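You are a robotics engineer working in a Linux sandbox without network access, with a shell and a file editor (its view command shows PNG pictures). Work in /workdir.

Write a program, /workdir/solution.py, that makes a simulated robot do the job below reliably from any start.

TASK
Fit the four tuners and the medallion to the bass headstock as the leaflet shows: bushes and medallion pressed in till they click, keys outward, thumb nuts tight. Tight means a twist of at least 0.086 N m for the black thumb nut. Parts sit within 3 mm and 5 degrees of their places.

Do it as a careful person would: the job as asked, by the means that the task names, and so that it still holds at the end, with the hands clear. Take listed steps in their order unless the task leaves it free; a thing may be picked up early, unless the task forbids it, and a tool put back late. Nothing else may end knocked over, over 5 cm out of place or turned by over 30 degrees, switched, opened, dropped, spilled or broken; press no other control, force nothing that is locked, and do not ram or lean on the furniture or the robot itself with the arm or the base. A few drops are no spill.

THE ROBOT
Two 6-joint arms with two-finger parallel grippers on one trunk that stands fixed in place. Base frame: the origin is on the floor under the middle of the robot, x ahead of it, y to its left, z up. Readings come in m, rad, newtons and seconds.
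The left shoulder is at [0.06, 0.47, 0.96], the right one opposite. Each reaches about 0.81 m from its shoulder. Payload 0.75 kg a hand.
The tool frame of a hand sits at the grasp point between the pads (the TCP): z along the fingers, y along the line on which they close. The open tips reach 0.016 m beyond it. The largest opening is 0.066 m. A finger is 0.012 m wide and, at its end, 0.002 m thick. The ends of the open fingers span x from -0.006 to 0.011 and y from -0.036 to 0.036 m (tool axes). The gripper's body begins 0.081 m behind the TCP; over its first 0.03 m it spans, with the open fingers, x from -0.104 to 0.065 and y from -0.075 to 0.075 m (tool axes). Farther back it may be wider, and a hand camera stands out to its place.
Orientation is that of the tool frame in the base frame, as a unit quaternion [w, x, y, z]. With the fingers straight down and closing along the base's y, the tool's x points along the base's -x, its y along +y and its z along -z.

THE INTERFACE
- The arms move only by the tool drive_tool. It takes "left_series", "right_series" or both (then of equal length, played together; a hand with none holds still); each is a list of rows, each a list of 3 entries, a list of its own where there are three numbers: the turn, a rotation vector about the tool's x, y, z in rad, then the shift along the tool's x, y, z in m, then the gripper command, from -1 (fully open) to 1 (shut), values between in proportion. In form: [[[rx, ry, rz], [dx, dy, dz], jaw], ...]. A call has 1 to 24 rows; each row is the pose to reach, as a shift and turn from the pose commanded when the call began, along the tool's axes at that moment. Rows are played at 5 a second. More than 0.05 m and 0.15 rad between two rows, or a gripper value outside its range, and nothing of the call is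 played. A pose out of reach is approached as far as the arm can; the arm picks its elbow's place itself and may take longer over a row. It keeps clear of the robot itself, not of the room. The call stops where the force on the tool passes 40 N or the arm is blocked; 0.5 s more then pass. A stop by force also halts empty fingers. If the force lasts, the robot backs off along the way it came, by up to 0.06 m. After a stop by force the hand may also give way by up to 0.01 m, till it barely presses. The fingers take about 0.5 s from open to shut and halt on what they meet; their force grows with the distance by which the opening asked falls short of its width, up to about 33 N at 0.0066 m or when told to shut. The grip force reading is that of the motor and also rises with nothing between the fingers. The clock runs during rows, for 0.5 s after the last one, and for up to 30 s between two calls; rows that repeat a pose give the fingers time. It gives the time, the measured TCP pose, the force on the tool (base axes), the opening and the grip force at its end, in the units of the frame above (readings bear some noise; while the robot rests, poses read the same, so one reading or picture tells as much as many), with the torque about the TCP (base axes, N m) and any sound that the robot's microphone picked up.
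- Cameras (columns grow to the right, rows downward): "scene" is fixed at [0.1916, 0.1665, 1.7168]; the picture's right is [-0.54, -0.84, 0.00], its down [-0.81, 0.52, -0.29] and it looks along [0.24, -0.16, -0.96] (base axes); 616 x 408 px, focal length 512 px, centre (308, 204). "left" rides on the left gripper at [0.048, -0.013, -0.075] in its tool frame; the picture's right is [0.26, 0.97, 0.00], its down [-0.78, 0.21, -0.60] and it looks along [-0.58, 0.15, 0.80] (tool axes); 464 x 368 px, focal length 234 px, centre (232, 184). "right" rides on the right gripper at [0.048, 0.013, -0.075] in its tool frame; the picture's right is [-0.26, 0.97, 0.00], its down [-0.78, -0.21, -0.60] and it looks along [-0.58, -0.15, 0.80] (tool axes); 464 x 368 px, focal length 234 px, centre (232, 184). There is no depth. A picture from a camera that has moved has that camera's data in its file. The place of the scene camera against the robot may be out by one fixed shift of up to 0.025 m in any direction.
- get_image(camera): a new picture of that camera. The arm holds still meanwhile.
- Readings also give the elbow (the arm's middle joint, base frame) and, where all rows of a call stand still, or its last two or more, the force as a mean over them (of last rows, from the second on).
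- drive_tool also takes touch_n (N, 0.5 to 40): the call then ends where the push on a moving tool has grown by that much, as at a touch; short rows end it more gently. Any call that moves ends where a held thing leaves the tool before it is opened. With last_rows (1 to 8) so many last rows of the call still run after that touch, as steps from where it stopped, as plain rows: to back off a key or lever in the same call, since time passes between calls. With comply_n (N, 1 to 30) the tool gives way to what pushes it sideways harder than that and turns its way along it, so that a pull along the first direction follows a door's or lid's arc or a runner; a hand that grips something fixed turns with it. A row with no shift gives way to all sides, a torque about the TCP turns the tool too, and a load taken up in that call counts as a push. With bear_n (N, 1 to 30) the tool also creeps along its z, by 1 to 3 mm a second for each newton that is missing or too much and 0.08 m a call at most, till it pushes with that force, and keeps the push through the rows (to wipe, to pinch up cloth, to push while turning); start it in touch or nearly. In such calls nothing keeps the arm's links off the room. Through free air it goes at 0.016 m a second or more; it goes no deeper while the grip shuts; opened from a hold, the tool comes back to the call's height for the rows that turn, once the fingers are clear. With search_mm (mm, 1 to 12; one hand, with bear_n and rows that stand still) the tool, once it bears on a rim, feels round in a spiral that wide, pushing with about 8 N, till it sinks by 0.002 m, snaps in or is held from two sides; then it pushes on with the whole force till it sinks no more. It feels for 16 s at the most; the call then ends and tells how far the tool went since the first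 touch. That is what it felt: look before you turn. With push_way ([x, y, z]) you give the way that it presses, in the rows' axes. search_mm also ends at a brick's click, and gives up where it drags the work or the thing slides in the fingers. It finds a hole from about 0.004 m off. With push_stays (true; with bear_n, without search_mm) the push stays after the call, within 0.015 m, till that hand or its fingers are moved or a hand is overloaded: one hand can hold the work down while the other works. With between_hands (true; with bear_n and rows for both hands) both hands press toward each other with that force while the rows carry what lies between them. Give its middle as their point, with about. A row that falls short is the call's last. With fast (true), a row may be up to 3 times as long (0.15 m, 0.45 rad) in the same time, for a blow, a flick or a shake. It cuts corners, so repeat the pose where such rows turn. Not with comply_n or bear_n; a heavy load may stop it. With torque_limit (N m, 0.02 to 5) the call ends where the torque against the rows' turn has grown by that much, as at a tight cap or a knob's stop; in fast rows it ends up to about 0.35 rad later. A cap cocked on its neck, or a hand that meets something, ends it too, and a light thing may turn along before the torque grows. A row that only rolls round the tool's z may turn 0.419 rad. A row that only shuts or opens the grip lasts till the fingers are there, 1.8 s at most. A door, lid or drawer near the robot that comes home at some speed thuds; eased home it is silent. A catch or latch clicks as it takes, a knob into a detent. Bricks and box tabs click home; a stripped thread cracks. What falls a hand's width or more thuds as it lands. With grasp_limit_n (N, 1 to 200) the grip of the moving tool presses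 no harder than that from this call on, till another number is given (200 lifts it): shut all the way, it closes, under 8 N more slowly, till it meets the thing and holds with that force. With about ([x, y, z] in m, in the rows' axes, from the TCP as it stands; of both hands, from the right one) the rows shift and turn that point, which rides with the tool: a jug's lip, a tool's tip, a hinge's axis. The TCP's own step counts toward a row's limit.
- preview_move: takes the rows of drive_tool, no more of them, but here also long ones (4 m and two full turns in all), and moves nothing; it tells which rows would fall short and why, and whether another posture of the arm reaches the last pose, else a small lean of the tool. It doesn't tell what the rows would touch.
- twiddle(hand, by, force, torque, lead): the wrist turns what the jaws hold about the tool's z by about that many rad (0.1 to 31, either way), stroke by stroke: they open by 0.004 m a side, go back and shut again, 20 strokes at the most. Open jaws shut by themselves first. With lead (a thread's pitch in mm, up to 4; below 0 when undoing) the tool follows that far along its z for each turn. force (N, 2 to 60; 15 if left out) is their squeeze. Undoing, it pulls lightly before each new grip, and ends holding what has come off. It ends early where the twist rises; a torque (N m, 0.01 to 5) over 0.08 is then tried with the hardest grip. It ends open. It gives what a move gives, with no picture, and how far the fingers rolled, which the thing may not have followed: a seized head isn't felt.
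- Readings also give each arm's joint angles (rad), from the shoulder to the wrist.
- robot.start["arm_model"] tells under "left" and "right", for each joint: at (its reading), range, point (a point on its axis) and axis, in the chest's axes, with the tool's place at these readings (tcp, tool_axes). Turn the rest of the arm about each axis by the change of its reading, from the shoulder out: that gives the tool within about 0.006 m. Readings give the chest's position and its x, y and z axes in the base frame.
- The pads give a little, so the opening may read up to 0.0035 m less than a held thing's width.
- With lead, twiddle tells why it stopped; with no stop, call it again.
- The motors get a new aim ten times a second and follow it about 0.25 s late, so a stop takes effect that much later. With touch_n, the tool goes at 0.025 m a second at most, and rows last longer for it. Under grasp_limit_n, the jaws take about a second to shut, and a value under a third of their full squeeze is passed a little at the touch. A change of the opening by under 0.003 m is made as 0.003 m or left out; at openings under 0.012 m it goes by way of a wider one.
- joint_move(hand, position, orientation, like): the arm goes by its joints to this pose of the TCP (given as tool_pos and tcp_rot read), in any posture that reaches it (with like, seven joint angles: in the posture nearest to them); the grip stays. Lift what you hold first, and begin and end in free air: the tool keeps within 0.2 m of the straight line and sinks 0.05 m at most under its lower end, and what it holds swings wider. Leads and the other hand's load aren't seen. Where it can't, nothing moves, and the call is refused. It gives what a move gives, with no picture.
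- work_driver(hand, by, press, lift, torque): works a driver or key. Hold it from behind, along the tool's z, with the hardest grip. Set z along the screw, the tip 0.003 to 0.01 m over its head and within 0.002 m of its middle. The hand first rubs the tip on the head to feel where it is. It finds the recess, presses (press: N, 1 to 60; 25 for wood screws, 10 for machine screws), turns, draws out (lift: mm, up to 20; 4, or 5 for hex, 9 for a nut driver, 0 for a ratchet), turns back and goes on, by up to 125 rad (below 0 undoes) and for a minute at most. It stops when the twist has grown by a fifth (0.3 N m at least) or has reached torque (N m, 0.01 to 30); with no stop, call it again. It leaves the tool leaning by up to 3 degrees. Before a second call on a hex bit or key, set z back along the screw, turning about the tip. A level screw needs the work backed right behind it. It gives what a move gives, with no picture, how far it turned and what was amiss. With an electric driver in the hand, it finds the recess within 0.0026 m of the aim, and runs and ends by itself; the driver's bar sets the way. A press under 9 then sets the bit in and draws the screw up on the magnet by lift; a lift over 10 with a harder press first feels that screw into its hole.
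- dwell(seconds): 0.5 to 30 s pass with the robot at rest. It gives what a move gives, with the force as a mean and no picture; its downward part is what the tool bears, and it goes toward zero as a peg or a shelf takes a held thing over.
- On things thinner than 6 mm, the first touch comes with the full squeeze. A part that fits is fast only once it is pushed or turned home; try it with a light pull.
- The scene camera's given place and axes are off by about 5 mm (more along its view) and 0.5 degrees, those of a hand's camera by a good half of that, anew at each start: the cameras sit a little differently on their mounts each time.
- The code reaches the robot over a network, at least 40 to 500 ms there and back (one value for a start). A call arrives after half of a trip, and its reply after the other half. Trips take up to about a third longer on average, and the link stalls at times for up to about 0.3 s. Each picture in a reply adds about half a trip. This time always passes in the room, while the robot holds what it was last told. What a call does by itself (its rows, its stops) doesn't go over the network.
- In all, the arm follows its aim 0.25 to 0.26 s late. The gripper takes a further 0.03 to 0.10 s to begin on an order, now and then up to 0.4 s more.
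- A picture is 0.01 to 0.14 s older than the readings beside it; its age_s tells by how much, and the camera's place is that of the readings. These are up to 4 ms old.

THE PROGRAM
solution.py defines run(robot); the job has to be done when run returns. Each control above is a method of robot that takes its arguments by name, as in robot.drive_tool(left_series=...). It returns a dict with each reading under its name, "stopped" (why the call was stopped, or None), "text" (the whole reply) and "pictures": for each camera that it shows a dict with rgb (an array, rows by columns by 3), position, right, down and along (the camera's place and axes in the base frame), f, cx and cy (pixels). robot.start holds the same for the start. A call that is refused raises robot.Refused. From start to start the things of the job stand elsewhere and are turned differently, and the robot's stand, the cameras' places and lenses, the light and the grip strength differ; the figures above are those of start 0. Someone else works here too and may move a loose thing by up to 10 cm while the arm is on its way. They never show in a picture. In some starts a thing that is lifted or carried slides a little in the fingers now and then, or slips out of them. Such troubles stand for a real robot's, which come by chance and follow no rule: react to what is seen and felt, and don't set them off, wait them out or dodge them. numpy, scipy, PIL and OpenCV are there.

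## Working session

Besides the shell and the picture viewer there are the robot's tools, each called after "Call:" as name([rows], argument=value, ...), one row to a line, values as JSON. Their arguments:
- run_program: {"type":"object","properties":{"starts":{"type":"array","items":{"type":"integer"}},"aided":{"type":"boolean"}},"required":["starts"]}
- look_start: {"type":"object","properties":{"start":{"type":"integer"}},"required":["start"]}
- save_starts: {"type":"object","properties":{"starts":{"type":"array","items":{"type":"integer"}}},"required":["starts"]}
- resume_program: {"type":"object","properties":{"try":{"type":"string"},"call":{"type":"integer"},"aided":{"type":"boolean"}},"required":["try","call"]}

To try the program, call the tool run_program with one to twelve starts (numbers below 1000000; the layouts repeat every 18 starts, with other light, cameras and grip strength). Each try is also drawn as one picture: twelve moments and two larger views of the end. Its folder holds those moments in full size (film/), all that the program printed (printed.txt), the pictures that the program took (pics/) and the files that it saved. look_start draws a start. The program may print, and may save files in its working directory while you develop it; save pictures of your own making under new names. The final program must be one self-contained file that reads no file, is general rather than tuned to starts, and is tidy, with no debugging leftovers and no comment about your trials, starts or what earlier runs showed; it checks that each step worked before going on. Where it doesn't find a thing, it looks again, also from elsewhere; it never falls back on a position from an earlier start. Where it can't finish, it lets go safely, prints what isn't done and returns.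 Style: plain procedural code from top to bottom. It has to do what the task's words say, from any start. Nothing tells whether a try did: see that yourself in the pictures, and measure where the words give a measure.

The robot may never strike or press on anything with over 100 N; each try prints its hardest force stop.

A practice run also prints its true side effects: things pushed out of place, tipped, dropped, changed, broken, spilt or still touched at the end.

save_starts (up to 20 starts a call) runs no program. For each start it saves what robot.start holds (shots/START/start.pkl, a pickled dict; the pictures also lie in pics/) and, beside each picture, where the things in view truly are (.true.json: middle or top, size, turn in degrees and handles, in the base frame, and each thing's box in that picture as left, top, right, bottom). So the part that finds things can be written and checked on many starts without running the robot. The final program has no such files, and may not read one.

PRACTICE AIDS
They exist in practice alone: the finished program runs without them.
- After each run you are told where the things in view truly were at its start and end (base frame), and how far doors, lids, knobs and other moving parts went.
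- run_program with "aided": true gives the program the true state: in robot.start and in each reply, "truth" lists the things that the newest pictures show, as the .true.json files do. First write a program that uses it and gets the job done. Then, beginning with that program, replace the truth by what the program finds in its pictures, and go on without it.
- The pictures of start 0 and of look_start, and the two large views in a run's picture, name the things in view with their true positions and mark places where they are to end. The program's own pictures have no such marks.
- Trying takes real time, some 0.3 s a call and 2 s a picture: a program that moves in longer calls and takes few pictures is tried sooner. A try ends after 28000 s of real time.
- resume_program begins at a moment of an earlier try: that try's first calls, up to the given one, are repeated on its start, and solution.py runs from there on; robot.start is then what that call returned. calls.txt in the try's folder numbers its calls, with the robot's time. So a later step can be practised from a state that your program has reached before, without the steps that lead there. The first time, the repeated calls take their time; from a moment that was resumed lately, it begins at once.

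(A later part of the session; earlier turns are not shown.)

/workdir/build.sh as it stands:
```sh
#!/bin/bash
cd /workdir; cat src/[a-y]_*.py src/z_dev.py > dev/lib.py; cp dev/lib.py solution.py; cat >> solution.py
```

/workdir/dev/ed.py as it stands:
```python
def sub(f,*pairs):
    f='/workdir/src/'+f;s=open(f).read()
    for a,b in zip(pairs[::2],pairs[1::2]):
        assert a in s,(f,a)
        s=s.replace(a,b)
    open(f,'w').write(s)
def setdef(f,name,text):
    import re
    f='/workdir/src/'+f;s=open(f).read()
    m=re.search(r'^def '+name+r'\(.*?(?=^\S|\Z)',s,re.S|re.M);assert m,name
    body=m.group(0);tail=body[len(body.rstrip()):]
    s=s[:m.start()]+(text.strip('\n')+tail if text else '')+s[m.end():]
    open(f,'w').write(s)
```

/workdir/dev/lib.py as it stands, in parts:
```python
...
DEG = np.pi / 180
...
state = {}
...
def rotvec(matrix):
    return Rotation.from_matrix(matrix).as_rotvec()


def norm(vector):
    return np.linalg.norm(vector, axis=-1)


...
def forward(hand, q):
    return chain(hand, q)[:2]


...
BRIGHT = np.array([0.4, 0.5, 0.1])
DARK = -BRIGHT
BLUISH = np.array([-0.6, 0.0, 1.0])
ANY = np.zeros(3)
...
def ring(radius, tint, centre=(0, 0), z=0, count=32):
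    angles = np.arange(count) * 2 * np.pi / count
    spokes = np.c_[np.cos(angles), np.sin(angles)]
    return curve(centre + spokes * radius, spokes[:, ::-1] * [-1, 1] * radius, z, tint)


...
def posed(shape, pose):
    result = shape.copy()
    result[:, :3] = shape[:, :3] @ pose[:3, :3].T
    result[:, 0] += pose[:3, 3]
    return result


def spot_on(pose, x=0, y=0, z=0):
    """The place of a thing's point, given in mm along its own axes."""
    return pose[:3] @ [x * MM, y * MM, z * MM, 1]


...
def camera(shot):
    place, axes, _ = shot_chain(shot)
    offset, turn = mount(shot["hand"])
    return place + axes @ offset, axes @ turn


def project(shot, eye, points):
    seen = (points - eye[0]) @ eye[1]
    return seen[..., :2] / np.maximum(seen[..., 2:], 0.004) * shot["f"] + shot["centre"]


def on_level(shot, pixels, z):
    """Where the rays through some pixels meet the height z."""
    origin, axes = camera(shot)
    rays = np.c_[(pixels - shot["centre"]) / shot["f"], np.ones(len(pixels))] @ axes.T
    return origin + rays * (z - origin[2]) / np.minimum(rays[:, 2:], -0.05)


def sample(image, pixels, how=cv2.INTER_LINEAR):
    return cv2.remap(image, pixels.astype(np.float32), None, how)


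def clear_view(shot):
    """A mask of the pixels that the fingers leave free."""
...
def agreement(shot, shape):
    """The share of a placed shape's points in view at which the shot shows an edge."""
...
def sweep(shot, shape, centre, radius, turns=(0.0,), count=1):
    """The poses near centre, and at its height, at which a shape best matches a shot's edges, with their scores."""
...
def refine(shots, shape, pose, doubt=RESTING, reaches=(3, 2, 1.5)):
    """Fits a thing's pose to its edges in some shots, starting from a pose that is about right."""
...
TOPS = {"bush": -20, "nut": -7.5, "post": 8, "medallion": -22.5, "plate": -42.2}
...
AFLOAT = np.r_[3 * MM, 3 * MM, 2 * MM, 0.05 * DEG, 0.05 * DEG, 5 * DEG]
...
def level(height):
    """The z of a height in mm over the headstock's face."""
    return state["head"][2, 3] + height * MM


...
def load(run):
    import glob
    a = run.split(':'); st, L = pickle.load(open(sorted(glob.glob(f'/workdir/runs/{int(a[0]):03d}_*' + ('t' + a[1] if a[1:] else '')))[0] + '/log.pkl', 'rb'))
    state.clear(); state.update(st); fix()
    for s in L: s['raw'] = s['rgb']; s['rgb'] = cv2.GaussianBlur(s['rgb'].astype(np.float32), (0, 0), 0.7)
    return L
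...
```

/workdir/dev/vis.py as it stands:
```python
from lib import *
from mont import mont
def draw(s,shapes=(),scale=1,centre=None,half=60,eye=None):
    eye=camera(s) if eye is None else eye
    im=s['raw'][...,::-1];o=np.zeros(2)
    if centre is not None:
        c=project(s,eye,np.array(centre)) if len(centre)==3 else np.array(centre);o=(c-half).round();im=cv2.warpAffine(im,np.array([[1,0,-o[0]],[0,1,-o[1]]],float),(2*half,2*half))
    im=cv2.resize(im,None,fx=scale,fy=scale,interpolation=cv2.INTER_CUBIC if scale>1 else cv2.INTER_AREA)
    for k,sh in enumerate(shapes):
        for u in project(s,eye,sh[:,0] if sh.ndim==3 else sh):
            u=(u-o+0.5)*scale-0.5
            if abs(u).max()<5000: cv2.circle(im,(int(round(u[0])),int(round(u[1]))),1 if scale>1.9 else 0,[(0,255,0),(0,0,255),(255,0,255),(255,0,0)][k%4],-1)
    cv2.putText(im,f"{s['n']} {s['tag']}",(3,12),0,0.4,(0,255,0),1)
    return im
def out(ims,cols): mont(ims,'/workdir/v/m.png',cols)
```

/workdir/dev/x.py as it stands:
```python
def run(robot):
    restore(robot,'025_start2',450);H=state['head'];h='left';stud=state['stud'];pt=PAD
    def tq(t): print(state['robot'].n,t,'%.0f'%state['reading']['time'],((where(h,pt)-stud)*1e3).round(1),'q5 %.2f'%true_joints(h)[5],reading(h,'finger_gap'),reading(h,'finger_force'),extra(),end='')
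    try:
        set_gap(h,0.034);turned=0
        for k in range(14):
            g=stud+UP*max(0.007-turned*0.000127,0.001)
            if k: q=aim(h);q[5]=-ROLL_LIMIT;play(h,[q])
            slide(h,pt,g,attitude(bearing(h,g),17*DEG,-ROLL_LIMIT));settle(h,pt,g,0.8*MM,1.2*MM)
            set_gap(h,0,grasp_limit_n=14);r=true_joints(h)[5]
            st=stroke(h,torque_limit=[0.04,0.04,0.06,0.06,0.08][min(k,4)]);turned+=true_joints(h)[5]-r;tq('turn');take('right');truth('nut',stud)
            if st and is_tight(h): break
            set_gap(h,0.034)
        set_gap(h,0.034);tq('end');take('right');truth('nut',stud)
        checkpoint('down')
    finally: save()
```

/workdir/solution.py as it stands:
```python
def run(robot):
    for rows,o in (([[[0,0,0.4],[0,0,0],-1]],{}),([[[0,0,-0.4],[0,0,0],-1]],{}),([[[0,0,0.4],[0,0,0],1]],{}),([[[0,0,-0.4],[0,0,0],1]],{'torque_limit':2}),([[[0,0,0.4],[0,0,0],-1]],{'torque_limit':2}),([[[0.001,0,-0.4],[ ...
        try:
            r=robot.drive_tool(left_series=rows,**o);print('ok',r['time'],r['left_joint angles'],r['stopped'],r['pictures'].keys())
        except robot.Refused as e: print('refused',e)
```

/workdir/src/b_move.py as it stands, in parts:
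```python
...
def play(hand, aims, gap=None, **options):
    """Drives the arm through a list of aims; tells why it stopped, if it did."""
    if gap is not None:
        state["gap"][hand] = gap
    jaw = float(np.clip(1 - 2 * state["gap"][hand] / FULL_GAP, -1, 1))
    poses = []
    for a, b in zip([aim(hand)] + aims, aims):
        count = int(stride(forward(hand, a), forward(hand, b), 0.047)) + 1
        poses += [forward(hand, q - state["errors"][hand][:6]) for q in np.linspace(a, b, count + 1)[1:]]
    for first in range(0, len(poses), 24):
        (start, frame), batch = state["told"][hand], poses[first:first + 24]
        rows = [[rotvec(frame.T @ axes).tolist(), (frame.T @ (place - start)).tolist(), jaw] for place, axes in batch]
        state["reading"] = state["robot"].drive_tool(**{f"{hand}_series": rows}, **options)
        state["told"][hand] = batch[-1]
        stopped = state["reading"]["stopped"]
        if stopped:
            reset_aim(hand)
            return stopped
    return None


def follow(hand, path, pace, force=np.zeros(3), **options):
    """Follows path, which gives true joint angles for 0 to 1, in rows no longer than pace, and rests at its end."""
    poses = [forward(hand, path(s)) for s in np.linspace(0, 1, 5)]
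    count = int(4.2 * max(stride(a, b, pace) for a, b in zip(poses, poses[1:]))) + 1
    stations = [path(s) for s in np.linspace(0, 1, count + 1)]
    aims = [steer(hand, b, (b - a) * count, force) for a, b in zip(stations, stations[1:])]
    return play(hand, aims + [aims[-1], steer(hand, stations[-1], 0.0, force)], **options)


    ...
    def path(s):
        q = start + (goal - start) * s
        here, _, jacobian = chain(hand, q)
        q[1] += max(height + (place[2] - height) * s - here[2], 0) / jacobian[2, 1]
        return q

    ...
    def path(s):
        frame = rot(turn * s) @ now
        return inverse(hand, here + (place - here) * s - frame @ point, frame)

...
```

```bash
cd /workdir && python - <<'E'
import sys; sys.path.insert(0,'dev')
from ed import *
setdef('b_move.py','stride','''
def stride(hand, a, b, pace):
    """How many rows it takes from one set of joint angles to another."""
    if np.allclose(a[:5], b[:5]):
        return abs(a[5] - b[5]) / 0.4
    (start, frame), (place, axes) = forward(hand, a), forward(hand, b)
    return max(norm(place - start) / pace, norm(rotvec(frame.T @ axes)) / 0.14)
''')
sub('b_move.py','int(stride(forward(hand, a), forward(hand, b), 0.047))','int(stride(hand, a, b, 0.047))',
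'''    poses = [forward(hand, path(s)) for s in np.linspace(0, 1, 5)]
    count = int(4.2 * max(stride(a, b, pace) for a, b in zip(poses, poses[1:]))) + 1''','''    count = int(4.2 * max(stride(hand, path(s), path(s + 0.25), pace) for s in (0, 0.25, 0.5, 0.75))) + 1''')
E
./build.sh < dev/x.py
```

```text
(no output)
```

Call:
resume_program(try="025_start2", call=450, aided=true)

```text
start 2: the program ran to its end; ended at 1054 s after 132 calls; force stops 0; side effects: none; picture: runs/031_start2/film.png
truly, at the start (base frame, m): tuner plate middle [0.46, 0.117, 0.746], turned -120.0 degrees; geared string post middle [0.441, -0.069, 0.769], turned -90.0 degrees; tuner plate middle [0.453, 0.282, 0.746], turned -59.0 degrees; geared string post middle [0.441, -0.123, 0.769], turned -90.0 degrees; tuner plate middle [0.574, 0.203, 0.746], turned -89.0 degrees; geared string post middle [0.441, -0.177, 0.769], turned -90.0 degrees; tuner plate middle [0.614, 0.334, 0.746], turned -62.0 degrees; geared string post middle [0.441, -0.231, 0.769], turned -90.0 degrees; brass bush middle [0.361, 0.18, 0.757], turned -90.0 degrees; black thumb nut middle [0.361, -0.07, 0.766], turned -90.0 degrees; brass bush middle [0.354, 0.115, 0.757], turned -93.0 degrees; black thumb nut middle [0.361, -0.12, 0.766], turned -90.0 degrees; brass bush middle [0.361, 0.08, 0.757], turned -90.0 degrees; black thumb nut middle [0.361, -0.17, 0.766], turned -90.0 degrees; brass bush middle [0.361, 0.03, 0.757], turned -90.0 degrees; black thumb nut middle [0.361, -0.22, 0.766], turned -90.0 degrees
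truly, at the end (base frame, m): tuner plate middle [0.578, 0.017, 0.79], turned 90.0 degrees; geared string post middle [0.441, -0.069, 0.769], turned -90.0 degrees; tuner plate middle [0.578, 0.088, 0.79], turned 90.0 degrees; tuner plate middle [0.487, 0.036, 0.79], turned -86.0 degrees; geared string post middle [0.441, -0.177, 0.769], turned -90.0 degrees; tuner plate middle [0.488, 0.108, 0.79], turned -89.0 degrees; geared string post middle [0.441, -0.231, 0.769], turned -90.0 degrees; brass bush middle [0.512, 0.108, 0.78], turned -90.0 degrees; black thumb nut middle [0.512, 0.085, 0.796], turned 163.0 degrees; brass bush middle [0.554, 0.088, 0.78], turned -85.0 degrees; black thumb nut middle [0.361, -0.12, 0.766], turned -90.0 degrees; brass bush middle [0.512, 0.038, 0.78], turned -82.0 degrees; black thumb nut middle [0.361, -0.17, 0.766], turned -90.0 degrees; brass bush middle [0.554, 0.018, 0.781], turned -74.0 degrees; black thumb nut middle [0.361, -0.22, 0.766], turned -90.0 degrees; round blue medallion middle [0.361, -0.02, 0.757], turned -90.0 degrees
455 turn 742 [-0.1  0.   9.1] q5 2.76 0.017 13.2    truth [0.512, 0.085, 0.801] tilt 0 yaw -16.0 [0.791, 0.81]
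463 turn 766 [-0.1  0.2  8. ] q5 2.75 0.017 13.0    truth [0.512, 0.085, 0.8] tilt 0 yaw 20.0 [0.791, 0.81]
472 turn 790 [-0.5  0.2  7.7] q5 2.75 0.017 12.7    truth [0.512, 0.085, 0.799] tilt 0 yaw 57.0 [0.79, 0.809]
480 turn 813 [-0.6  0.3  6.6] q5 2.76 0.017 13.5    truth [0.512, 0.085, 0.799] tilt 0 yaw 93.0 [0.789, 0.808]
490 turn 839 [-0.6  0.2  6. ] q5 2.75 0.017 13.3    truth [0.512, 0.085, 0.798] tilt 0 yaw 128.0 [0.788, 0.807]
499 turn 863 [-0.1  0.1  4. ] q5 2.75 0.0173 13.6    truth [0.512, 0.085, 0.797] tilt 0 yaw 164.0 [0.788, 0.807]
507 turn 887 [-0.1  0.4  4.4] q5 2.76 0.017 13.2    truth [0.512, 0.085, 0.797] tilt 0 yaw -160.0 [0.787, 0.806]
STOP 517 stopped in row 16 (left hand): the torque grew by the amount asked; the commanded pose is now the measured one
517 turn 915 [-14.8  -3.4  -2.2] q5 2.32 0.0 26.3    truth [0.512, 0.085, 0.796] tilt 0 yaw 164.0 [0.787, 0.806]
twist 0.01 0.06; STOP 534 stopped in row 17 (left hand): the torque grew by the amount asked; the commanded pose is now the measured one
534 turn 958 [-7.8  0.9 -0.5] q5 2.30 0.0157 12.6    truth [0.512, 0.085, 0.796] tilt 0 yaw 164.0 [0.787, 0.806]
twist 0.17 0.16; twist 0.16 0.17; twist 0.16 0.13; twist 0.17 0.07; twist 0.14 0.08; twist 0.14 0.08; twist 0.15 0.16; twist 0.13 0.18; STOP 546 stopped in row 2 (left hand): the held thing left the tool; the commanded pose is now the measured one
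twist -0.02 -0.03; 556 turn 1010 [ 0.9 -0.4  1.9] q5 2.74 0.0189 13.5    truth [0.512, 0.085, 0.796] tilt 0 yaw 166.0 [0.787, 0.806]
STOP 564 stopped in row 18 (left hand): the held thing left the tool; the commanded pose is now the measured one
564 turn 1028 [12.1  4.7 10.6] q5 -0.47 0.0 0.0    truth [0.512, 0.085, 0.796] tilt 0 yaw 164.0 [0.787, 0.806]
twist 0.06 0.07; STOP 575 stopped in row 6 (left hand): the torque grew by the amount asked; the commanded pose is now the measured one
575 turn 1046 [ 0.1 -0.5  3.2] q5 -2.18 0.0178 14.6    truth [0.512, 0.085, 0.796] tilt 0 yaw 164.0 [0.787, 0.806]
twist 0.21 0.26; twist 0.22 0.21; 580 end 1052 [ 0.4 -0.7  3.5] q5 -2.14 0.0342 0.1    truth [0.512, 0.085, 0.796] tilt 0 yaw 163.0 [0.787, 0.806]
CHECKPOINT down 582
```

```bash
cd /workdir/dev && cat > q1.py <<'E'
from vis import *
L=load('10:0')
print([(i,s['hand'][0],s['tag'],camera(s)[0].round(2).tolist()) for i,s in enumerate(L)])
ims=[draw(s) for s in L[-12:]]
out(ims,3)
import json
for t in json.load(open('/workdir/shots/2/pics/000_scene.true.json')) if False else []: print(t)
L=load('31:2')
for t in L[-1]['truth']:
    if 'plate' not in t['name']: print(t)
E
python q1.py | cut -c1-1500
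```

```text
[(0, 'l', '', [0.44, 0.11, 1.07]), (1, 'l', '', [0.52, 0.08, 1.0]), (2, 'l', '', [0.48, 0.13, 0.94]), (3, 'l', '', [0.49, 0.05, 0.95]), (4, 'l', '', [0.47, 0.08, 0.94]), (5, 'l', '', [0.54, 0.05, 0.94]), (6, 'l', '', [0.51, 0.09, 0.93]), (7, 'l', '', [0.53, 0.06, 0.94]), (8, 'l', '', [0.53, 0.06, 0.94]), (9, 'r', '', [0.54, 0.01, 1.01]), (10, 'r', '', [0.53, -0.0, 0.95]), (11, 'r', '', [0.49, 0.04, 0.98]), (12, 'r', '', [0.54, 0.02, 0.99]), (13, 'r', '', [0.54, 0.03, 0.93]), (14, 'r', '', [0.54, 0.03, 0.92]), (15, 'r', '', [0.54, 0.03, 0.91]), (16, 'l', 'over', [0.55, 0.36, 0.99]), (17, 'l', 'over', [0.42, 0.34, 0.98]), (18, 'l', 'over', [0.56, 0.22, 0.98]), (19, 'l', 'over', [0.44, 0.19, 0.97]), (20, 'l', 'over', [0.37, 0.1, 0.99]), (21, 'l', 'bush', [0.37, 0.05, 0.89]), (22, 'l', 'bush', [0.37, 0.07, 0.88]), (23, 'l', 'bush', [0.38, 0.12, 0.89]), (24, 'l', 'bush', [0.38, 0.16, 0.89]), (25, 'r', 'over', [0.39, -0.25, 1.0]), (26, 'r', 'over', [0.4, -0.1, 0.99]), (27, 'r', 'med', [0.37, -0.04, 0.9]), (28, 'r', 'nut', [0.38, -0.1, 0.9]), (29, 'r', 'nut', [0.36, -0.24, 0.91]), (30, 'r', 'post', [0.42, -0.26, 0.93]), (31, 'r', 'post', [0.45, -0.13, 0.93])]
{'name': 'geared string post', 'centre': [0.441, -0.069, 0.769], 'size': [0.023, 0.023, 0.051], 'yaw': -90.0, 'tilt': 0, 'foot_top_z': [0.743, 0.794]}
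{'name': 'geared string post', 'centre': [0.441, -0.177, 0.769], 'size': [0.023, 0.023, 0.051], 'yaw': -90.0, 'tilt': 0, 'foot_top_z': [0.743, 0.794]}
{'name': 'geared string post', 'centre': [0.441, -0.231, 0.769], 'size': [0.023, 0.023, 0.051], 'yaw': -90.0, 'tilt': 0, 'foot_top_z': [0.743, 0.794]}
{'name': 'brass bush', 'centre': [0.512, 0.108, 0.78], 'size': [0.018, 0.017, 0.014], 'yaw': -90.0, 'tilt': 0, 'foot_top_z': [0.773, 0.787]}
{'name': 'black thumb nut', 'centre': [0.512, 0.085, 0.796], 'size': [0.018, 0.017, 0.019], 'yaw': 163.0, 'tilt': 0, 'foot_top_z': [0.787, 0.806]}
{'name': 'brass bush', 'centre': [0.554, 0.088, 0.78], 'size': [0.018, 0.017, 0.014], 'yaw': -85.0, 'tilt': 0, 'foot_top_z': [0.773, 0.787]}
{'name': 'black thumb nut', 'centre': [0.361, -0.12, 0.766], 'size': [0.018, 0.017, 0.019], 'yaw': -90.0, 'tilt': 0, 'foot_top_z': [0.757, 0.776]}
{'name': 'brass bush', 'centre': [0.512, 0.038, 0.78], 'size': [0.018, 0.017, 0.014], 'yaw': -82.0, 'tilt': 0, 'foot_top_z': [0.773, 0.787]}
{'name': 'black thumb nut', 'centre': [0.361, -0.17, 0.766], 'size': [0.018, 0.017, 0.019], 'yaw': -90.0, 'tilt': 0, 'foot_top_z': [0.757, 0.776]}
{'name': 'brass bush', 'centre': [0.554, 0.018, 0.781], 'size': [0.018, 0.017, 0.014], 'yaw': -74.0, 'tilt': 0, 'foot_top_z': [0.774, 0.788]}
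{'name': 'black thumb nut', 'centre': [0.361, -0.22, 0.766], 'size': [0.018, 0.017, 0.019], 'yaw': -90.0, 'tilt': 0, 'foot_top_z': [0.757, 0.776]}
{'name': 'round blue medallion', 'centre': [0.361, -0.02, 0.757], 'size': [0.019, 0.019, 0.011], 'yaw': -90.0, 'tilt': 0, 'foot_top_z': [0.751, 0.762]}
```

View /workdir/v/m.png

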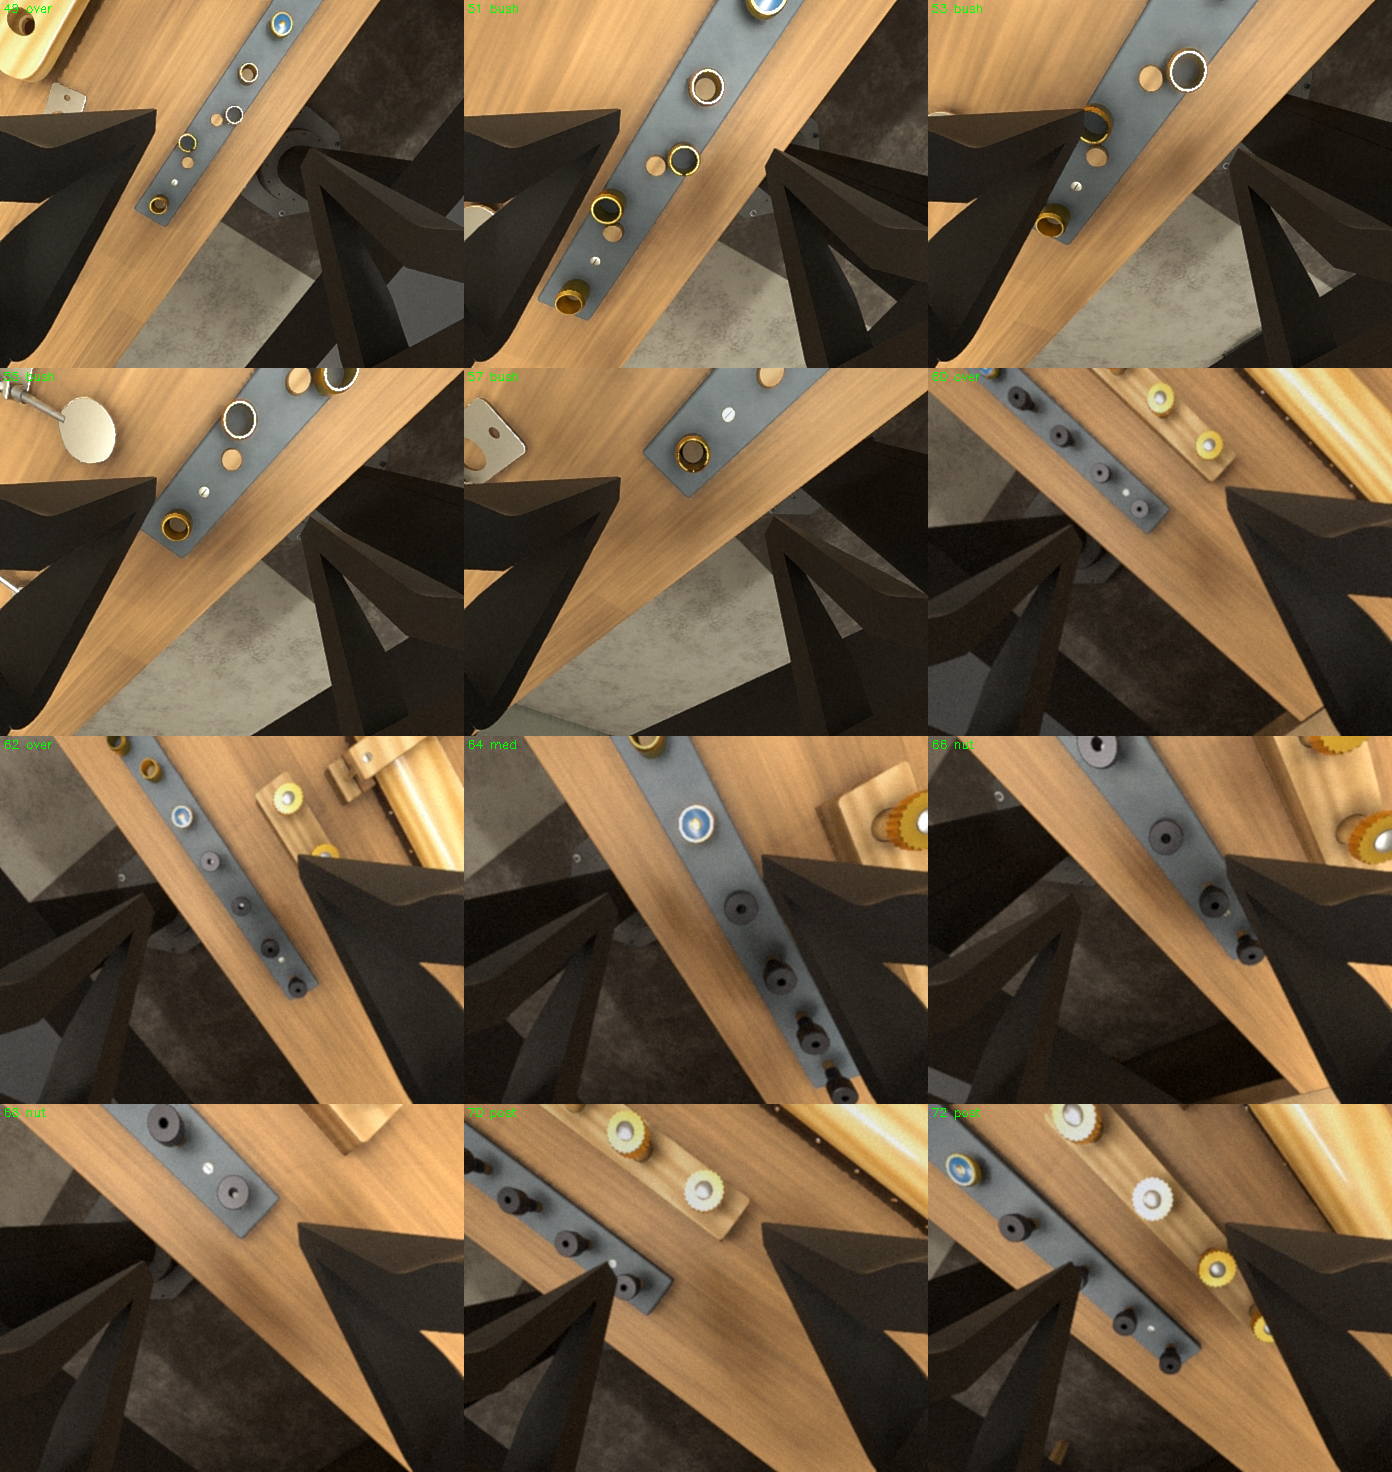

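```bash
cd /workdir/dev && cat p4.py | head -30; cat > q2.py <<'E'
from vis import *
import time
SH={"bush": np.r_[ring(7.0, ANY), ring(8.3, ANY)],
          "nut": np.r_[ring(2.65, DARK, count=20), ring(8.2, ANY)],
          "post": np.r_[ring(5.05, ANY, count=20), ring(10.9, ANY, count=37)],
          "medallion": np.r_[ring(7.8, BLUISH), ring(9.4, BRIGHT)]}
for st in (0,1,2,4,8,10):
    L=load(f'10:{st}')
    T={(t['name'],*t['centre']):t for s in L for t in s['truth'] or []}.values()
    for kind in SH:
        tr=np.array([t['centre'] for t in T if kind in t['name']]);good=[];bad=[]
        for s in L:
            if s['tag']!='over': continue
            t0=time.time()
            centre = on_level(s, s["centre"][None], level(TOPS[kind]))[0]
            for p,sc in sweep(s,SH[kind],centre,0.2,count=8):
                p=refine([s],SH[kind],p,AFLOAT);a=agreement(s,posed(SH[kind],p))
                (good if norm(tr[:,:2]-spot_on(p)[:2]).min()<0.008 else bad).append((round(float(sc),2),round(float(a),2)))
        print(st,kind,'good',sorted(good)[:3],len(good),'bad',sorted(bad)[::-1][:4],'%.2f'%(time.time()-t0))
E
python q2.py
```

```text
from vis import *
ims=[]
for r in('2','8','4'):
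    L=load('10:'+r);H=state['head'];off=spot_on(H)-[0.533,0.063,0.784]
    for tag,kind,i,y,x in(('nut','nut',0,-0.07,.361),('nut','nut',0,-0.12,.361),('nut','nut',1,-0.22,.361),('post','post',0,-0.231,.441),('post','post',0,-0.177,.441),('med','medallion',0,-0.02,.361)):
        s=dict([s for s in L if s['tag']==tag][i]);c=np.array([x,y,0.784+TOPS[kind]*MM])+off
        p,sc=sweep(s,SHAPES[kind],c,0.02)[0];p=refine([s],SHAPES[kind],p,AFLOAT)
        s['tag']='%.2f %.2f z%.1f'%(sc,agreement(s,posed(SHAPES[kind],p)),(p[2,3]-c[2])*1e3)
        if kind=='nut': s={**s,'raw':(255*(s['raw']/255.)**0.65).astype(np.uint8)}
        ims.append(draw(s,[posed(SHAPES[kind],p)[::2]],3.5,spot_on(p,0,0,-5),32))
out(ims,6)
0 bush good [(0.42, 0.59), (0.74, 0.59), (0.74, 0.61)] 11 bad [(0.93, 0.7), (0.88, 0.58), (0.87, 0.48), (0.85, 0.62)] 0.17
0 nut good [(0.45, 0.69), (0.66, 0.67), (0.7, 0.85)] 8 bad [(0.72, 0.42), (0.71, 0.62), (0.69, 0.38), (0.68, 0.4)] 0.18
0 post good [(0.29, 0.57), (0.81, 0.79), (0.83, 0.79)] 4 bad [(0.61, 0.49), (0.55, 0.53), (0.53, 0.42), (0.52, 0.25)] 0.18
0 medallion good [(0.85, 0.8), (0.92, 0.92)] 2 bad [(0.94, 0.17), (0.92, 0.16), (0.87, 0.16), (0.85, 0.23)] 0.16
1 bush good [(0.51, 0.5), (0.63, 0.64), (0.79, 0.62)] 10 bad [(0.95, 0.7), (0.94, 0.89), (0.94, 0.59), (0.93, 0.59)] 0.15
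1 nut good [] 0 bad [(0.86, 1.0), (0.83, 0.87), (0.82, 1.0), (0.79, 0.83)] 0.16
1 post good [] 0 bad [(0.86, 0.81), (0.84, 0.84), (0.71, 0.77), (0.6, 0.37)] 0.18Traceback (most recent call last):
  File "/workdir/dev/q2.py", line 18, in <module>
    (good if norm(tr[:,:2]-spot_on(p)[:2]).min()<0.008 else bad).append((round(float(sc),2),round(float(a),2)))
                  ~~^^^^^^
IndexError: too many indices for array: array is 1-dimensional, but 2 were indexed
```

```bash
cd /workdir/dev && cat > q3.py <<'E'
from vis import *
ims={k:[] for k in('bush','nut','post','medallion')}
for st in (0,1,2,4,8,10):
    L=load(f'10:{st}');off=spot_on(state['head'])-[0.533,0.063,0.784]
    T={(t['name'],*t['centre']):t for s in L for t in s['truth'] or []}.values()
    print(st,off*1e3,len(L),[(t['name'][:7],t['centre']) for t in T if 'bush' in t['name'] or 'med' in t['name']])
    for kind in ims:
        got=[]
        for s in L:
            if not s['tag']: continue
            for t in T:
                if kind in t['name']:
                    c=np.r_[(t['centre']+off)[:2],level(TOPS[kind])];u=project(s,camera(s),c)
                    if 15<u[0]<450 and 15<u[1]<350 and clear_view(s)[int(u[1]),int(u[0])]:
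                        g=c+np.dstack([*np.meshgrid(*[np.linspace(-.016,.016,64)]*2),np.zeros((64,64))])
                        got.append(sample(s['raw'],project(s,camera(s),g),cv2.INTER_CUBIC)[...,::-1])
        n={'bush':9,'nut':6,'post':4,'medallion':3}[kind]
        got=[got[i] for i in np.linspace(0,len(got)-1,n).astype(int)] if got else [np.zeros((64,64,3),np.uint8)]*n
        ims[kind].append(np.hstack(got))
cv2.imwrite('/workdir/v/m.png',np.hstack([np.vstack(v) for v in ims.values()]))
E
python q3.py
```

```text
0 [ 1.11 -1.59 -1.01] 32 [('brass b', [0.361, 0.18, 0.757]), ('brass b', [0.371, 0.113, 0.757]), ('brass b', [0.35, 0.067, 0.757]), ('brass b', [0.361, 0.03, 0.757]), ('round b', [0.361, -0.02, 0.757])]
1 [3.65 9.42 1.7 ] 33 [('brass b', [0.361, 0.18, 0.757]), ('brass b', [0.361, 0.13, 0.757]), ('brass b', [0.35, 0.097, 0.757]), ('brass b', [0.361, 0.03, 0.757])]
2 [ 5.17 -4.65  0.88] 32 [('brass b', [0.361, 0.18, 0.757]), ('brass b', [0.354, 0.115, 0.757]), ('brass b', [0.361, 0.08, 0.757]), ('brass b', [0.361, 0.03, 0.757]), ('round b', [0.361, -0.02, 0.757])]
4 [ 2.76 -2.67 -0.86] 32 [('brass b', [0.349, 0.189, 0.757]), ('brass b', [0.361, 0.13, 0.757]), ('brass b', [0.365, 0.096, 0.757]), ('brass b', [0.361, 0.03, 0.757])]
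8 [-3.29  2.73 -0.45] 33 [('brass b', [0.361, 0.18, 0.757]), ('brass b', [0.36, 0.115, 0.757]), ('brass b', [0.361, 0.08, 0.757]), ('brass b', [0.355, 0.015, 0.757])]
10 [ -2.21   8.07 -10.32] 32 [('brass b', [0.361, 0.18, 0.757]), ('brass b', [0.361, 0.129, 0.757]), ('brass b', [0.361, 0.08, 0.757]), ('brass b', [0.354, 0.045, 0.757])]
```

View /workdir/v/m.png

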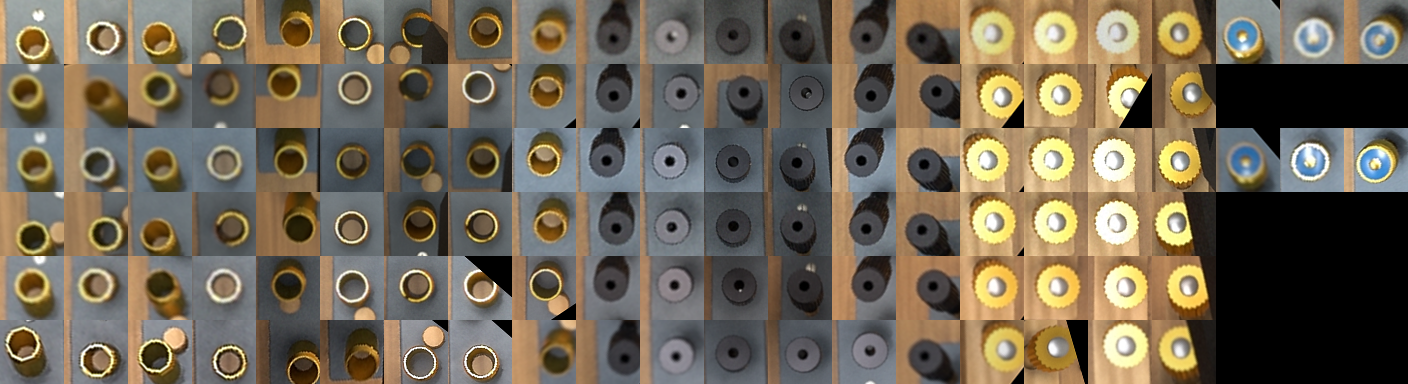

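```bash
cd /workdir/dev && cat > q2.py <<'E'
from vis import *
SH={"bush": np.r_[ring(7.0, DARK), ring(8.3, BRIGHT)],
          "nut": np.r_[ring(2.65, DARK, count=20), ring(8.2, ANY)],
          "post": np.r_[ring(5.05, ANY, count=20), ring(10.9, ANY, count=37)],
          "medallion": np.r_[ring(7.8, BLUISH), ring(9.4, BRIGHT)]}
def tones(shot,pose,radii):
    pts=np.array([posed(ring(r,ANY),pose)[:,0] for r in radii])
    return np.median(sample(shot['rgb'],project(shot,camera(shot),pts)),1)+1
FIX={'nut':[(.361,y) for y in(-.07,-.12,-.17,-.22)],'post':[(.441,y) for y in(-.069,-.123,-.177,-.231)],'medallion':[(.361,-.02)]}
D=[]
for st in (0,1,2,4,8,10):
    L=load(f'10:{st}');off=spot_on(state['head'])-[0.533,0.063,0.784]
    T={(t['name'],*t['centre']):t for s in L for t in s['truth'] or []}.values()
    FIX['bush']=[t['centre'][:2] for t in T if 'bush' in t['name']]
    for kind in SH:
        for s in L:
            if not s['tag']: continue
            centre = np.r_[camera(s)[0][:2], level(TOPS[kind])];h=camera(s)[0][2]-centre[2]
            for p,sc in sweep(s,SH[kind],centre,0.7*h,count=8):
                p=refine([s],SH[kind],p,AFLOAT);a=agreement(s,posed(SH[kind],p))
                lab=[k for k in FIX if norm(FIX[k]-(spot_on(p)-off)[:2]).min()<0.011]
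                D.append(dict(st=st,n=s['n'],kind=kind,lab=(lab+['-'])[0],over=s['tag']=='over',sc=sc,a=a,t=tones(s,p,np.arange(0.5,14,0.5)),p=spot_on(p)-off,ang=np.arctan(norm(spot_on(p)-centre)/h)/DEG))
pickle.dump(D,open('q2.pkl','wb'))
E
python q2.py; cat > q4.py <<'E'
from lib import *
D=pickle.load(open('q2.pkl','rb'))
def f(d):
    t=lambda r:d['t'][int(r*2)-1];L=lambda r:np.log(t(r)@BRIGHT);B=lambda r:np.log(t(r)[2]/t(r)[0])
    return np.array({'bush':[min(L(7.5)-L(5.5),L(7.5)-L(10.5)),B(5.5)],'nut':[L(5.5)-L(1.5),B(5.5),L(5.5)],'post':[L(8),B(3)-B(8),L(8)-L(13),L(3)],'medallion':[B(5.5),B(5.5)-B(8.5),L(5.5)]}[d['kind']]+[d['sc'],d['a'],d['ang']])
for kind in('bush','nut','post','medallion'):
  for over in(1,0):
    G=np.array([f(d) for d in D if d['kind']==kind and d['lab']==kind and d['over']==over and d['sc']>0.55])
    print(kind,over,len(G),'\n',np.percentile(G,[0,10,50,100],axis=0))
    for d in sorted([d for d in D if d['kind']==kind and d['lab']!=kind and d['over']==over and d['sc']>0.5],key=lambda d:-d['a'])[:4]: print('   bad',d['lab'],f(d),d['p'])
E
python q4.py
```

```text
bush 1 48 
 [[-0.1  -2.    0.64  0.53  1.27]
 [ 0.17 -1.66  0.76  0.75  4.91]
 [ 0.42 -0.79  0.84  0.97 20.33]
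 [ 0.63 -0.11  0.94  1.   34.72]]
   bad medallion [ 0.48  0.52  0.9   1.   21.  ] [ 0.36 -0.03  0.78]
   bad medallion [ 0.42  0.62  0.82  0.98 18.43] [ 0.36 -0.02  0.78]
   bad - [ 0.36  0.73  0.86  0.97 23.21] [ 0.36 -0.01  0.78]
   bad medallion [ 0.41  0.4   0.86  0.91 19.08] [ 0.36 -0.02  0.78]
bush 0 53 
 [[-0.04 -2.88  0.58  0.55  3.77]
 [ 0.16 -2.43  0.67  0.71  7.73]
 [ 0.52 -0.79  0.87  0.97 14.28]
 [ 1.23 -0.06  0.98  1.   33.85]]
   bad medallion [0.53 0.47 0.87 1.   7.93] [ 0.36 -0.02  0.78]
   bad medallion [ 0.69  0.7   0.9   1.   10.51] [ 0.36 -0.03  0.78]
   bad medallion [0.58 0.73 0.88 1.   7.25] [ 0.36 -0.02  0.78]
   bad medallion [0.74 0.68 0.9  1.   7.44] [ 0.36 -0.02  0.78]
nut 1 41 
 [[ 0.5  -0.09  3.84  0.58  0.62  8.34]
 [ 0.85 -0.04  4.01  0.64  0.71  9.81]
 [ 1.26  0.05  4.58  0.77  0.83 18.81]
 [ 1.69  0.13  4.99  0.91  1.   30.45]]
   bad - [ 0.11 -1.05  4.18  0.56  0.67 28.42] [0.51 0.11 0.78]
   bad - [-0.06 -0.57  4.73  0.64  0.67  5.46] [0.58 0.21 0.77]
   bad - [-0.04 -0.99  4.15  0.59  0.65 30.68] [0.51 0.11 0.78]
   bad - [-0.16 -1.34  4.3   0.59  0.63 30.76] [0.51 0.11 0.79]
nut 0 41 
 [[ 0.7  -0.11  3.84  0.57  0.63  5.69]
 [ 0.97 -0.05  4.04  0.61  0.72  7.25]
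 [ 1.76  0.05  4.36  0.73  0.83 24.85]
 [ 2.9   0.13  4.96  0.91  1.   34.09]]
   bad medallion [-0.74  0.7   4.73  0.87  0.62 10.05] [ 0.36 -0.03  0.78]
   bad medallion [-0.62  0.73  4.88  0.84  0.58  5.83] [ 0.36 -0.02  0.78]
   bad medallion [-0.58  0.46  4.84  0.84  0.56  6.86] [ 0.36 -0.02  0.78]
   bad medallion [-0.77  0.68  4.71  0.88  0.56  5.9 ] [ 0.36 -0.02  0.78]
post 1 18 
 [[ 5.24  0.38  0.33  5.12  0.73  0.68 13.91]
 [ 5.28  0.47  0.39  5.22  0.79  0.79 14.67]
 [ 5.4   0.79  0.44  5.31  0.85  0.81 16.22]
 [ 5.5   1.2   0.58  5.41  0.91  0.84 24.95]]
   bad - [ 4.76 -0.35 -0.13  5.32  0.59  0.51 22.2 ] [ 0.37 -0.03  0.79]
   bad - [ 4.74 -0.24 -0.19  5.3   0.59  0.49 27.61] [ 0.36 -0.01  0.79]
   bad - [ 4.82 -0.16 -0.07  5.35  0.54  0.49 19.95] [ 0.37 -0.03  0.79]
   bad - [ 4.65 -0.29 -0.22  5.32  0.62  0.49 24.26] [ 0.36 -0.    0.78]
post 0 24 
 [[ 4.95 -0.11  0.19  4.93  0.56  0.57  2.77]
 [ 5.15 -0.03  0.35  5.13  0.69  0.72  5.67]
 [ 5.5   0.28  0.46  5.32  0.81  0.86 16.71]
 [ 5.54  1.31  1.01  5.48  0.91  1.   33.59]]
   bad - [ 4.94  0.02 -0.05  5.27  0.53  0.18 22.91] [0.37 0.   0.79]
medallion 1 12 
 [[ 0.31  0.36  4.61  0.79  0.55 18.6 ]
 [ 0.38  0.51  4.65  0.85  0.72 19.37]
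 [ 0.61  0.82  4.86  0.92  0.88 22.9 ]
 [ 0.84  1.13  4.99  0.93  0.98 29.04]]
   bad nut [ 0.13 -0.02  4.87  0.66  0.97  8.32] [ 0.36 -0.22  0.76]
   bad nut [ 0.12 -0.02  4.99  0.67  0.89  9.89] [ 0.36 -0.07  0.76]
   bad bush [-0.17  0.02  4.4   0.76  0.88 10.25] [0.36 0.05 0.76]
   bad bush [-0.1   0.09  4.47  0.75  0.86  8.27] [0.35 0.07 0.76]
medallion 0 8 
 [[ 0.47  0.47  4.59  0.64  0.5   5.88]
 [ 0.49  0.54  4.68  0.84  0.5   5.92]
 [ 0.65  0.68  4.79  0.97  0.51  8.47]
 [ 0.9   1.51  4.95  0.98  0.93 24.44]]
   bad bush [-0.21  0.74  3.52  0.83  0.7  23.58] [0.37 0.1  0.75]
   bad bush [-0.86  0.19  3.67  0.9   0.64 28.34] [0.37 0.12 0.75]
   bad - [-1.01  0.3   3.78  0.77  0.64 19.64] [0.37 0.09 0.75]
   bad bush [-0.21  0.53  4.27  0.77  0.61 11.09] [0.35 0.07 0.76]
```

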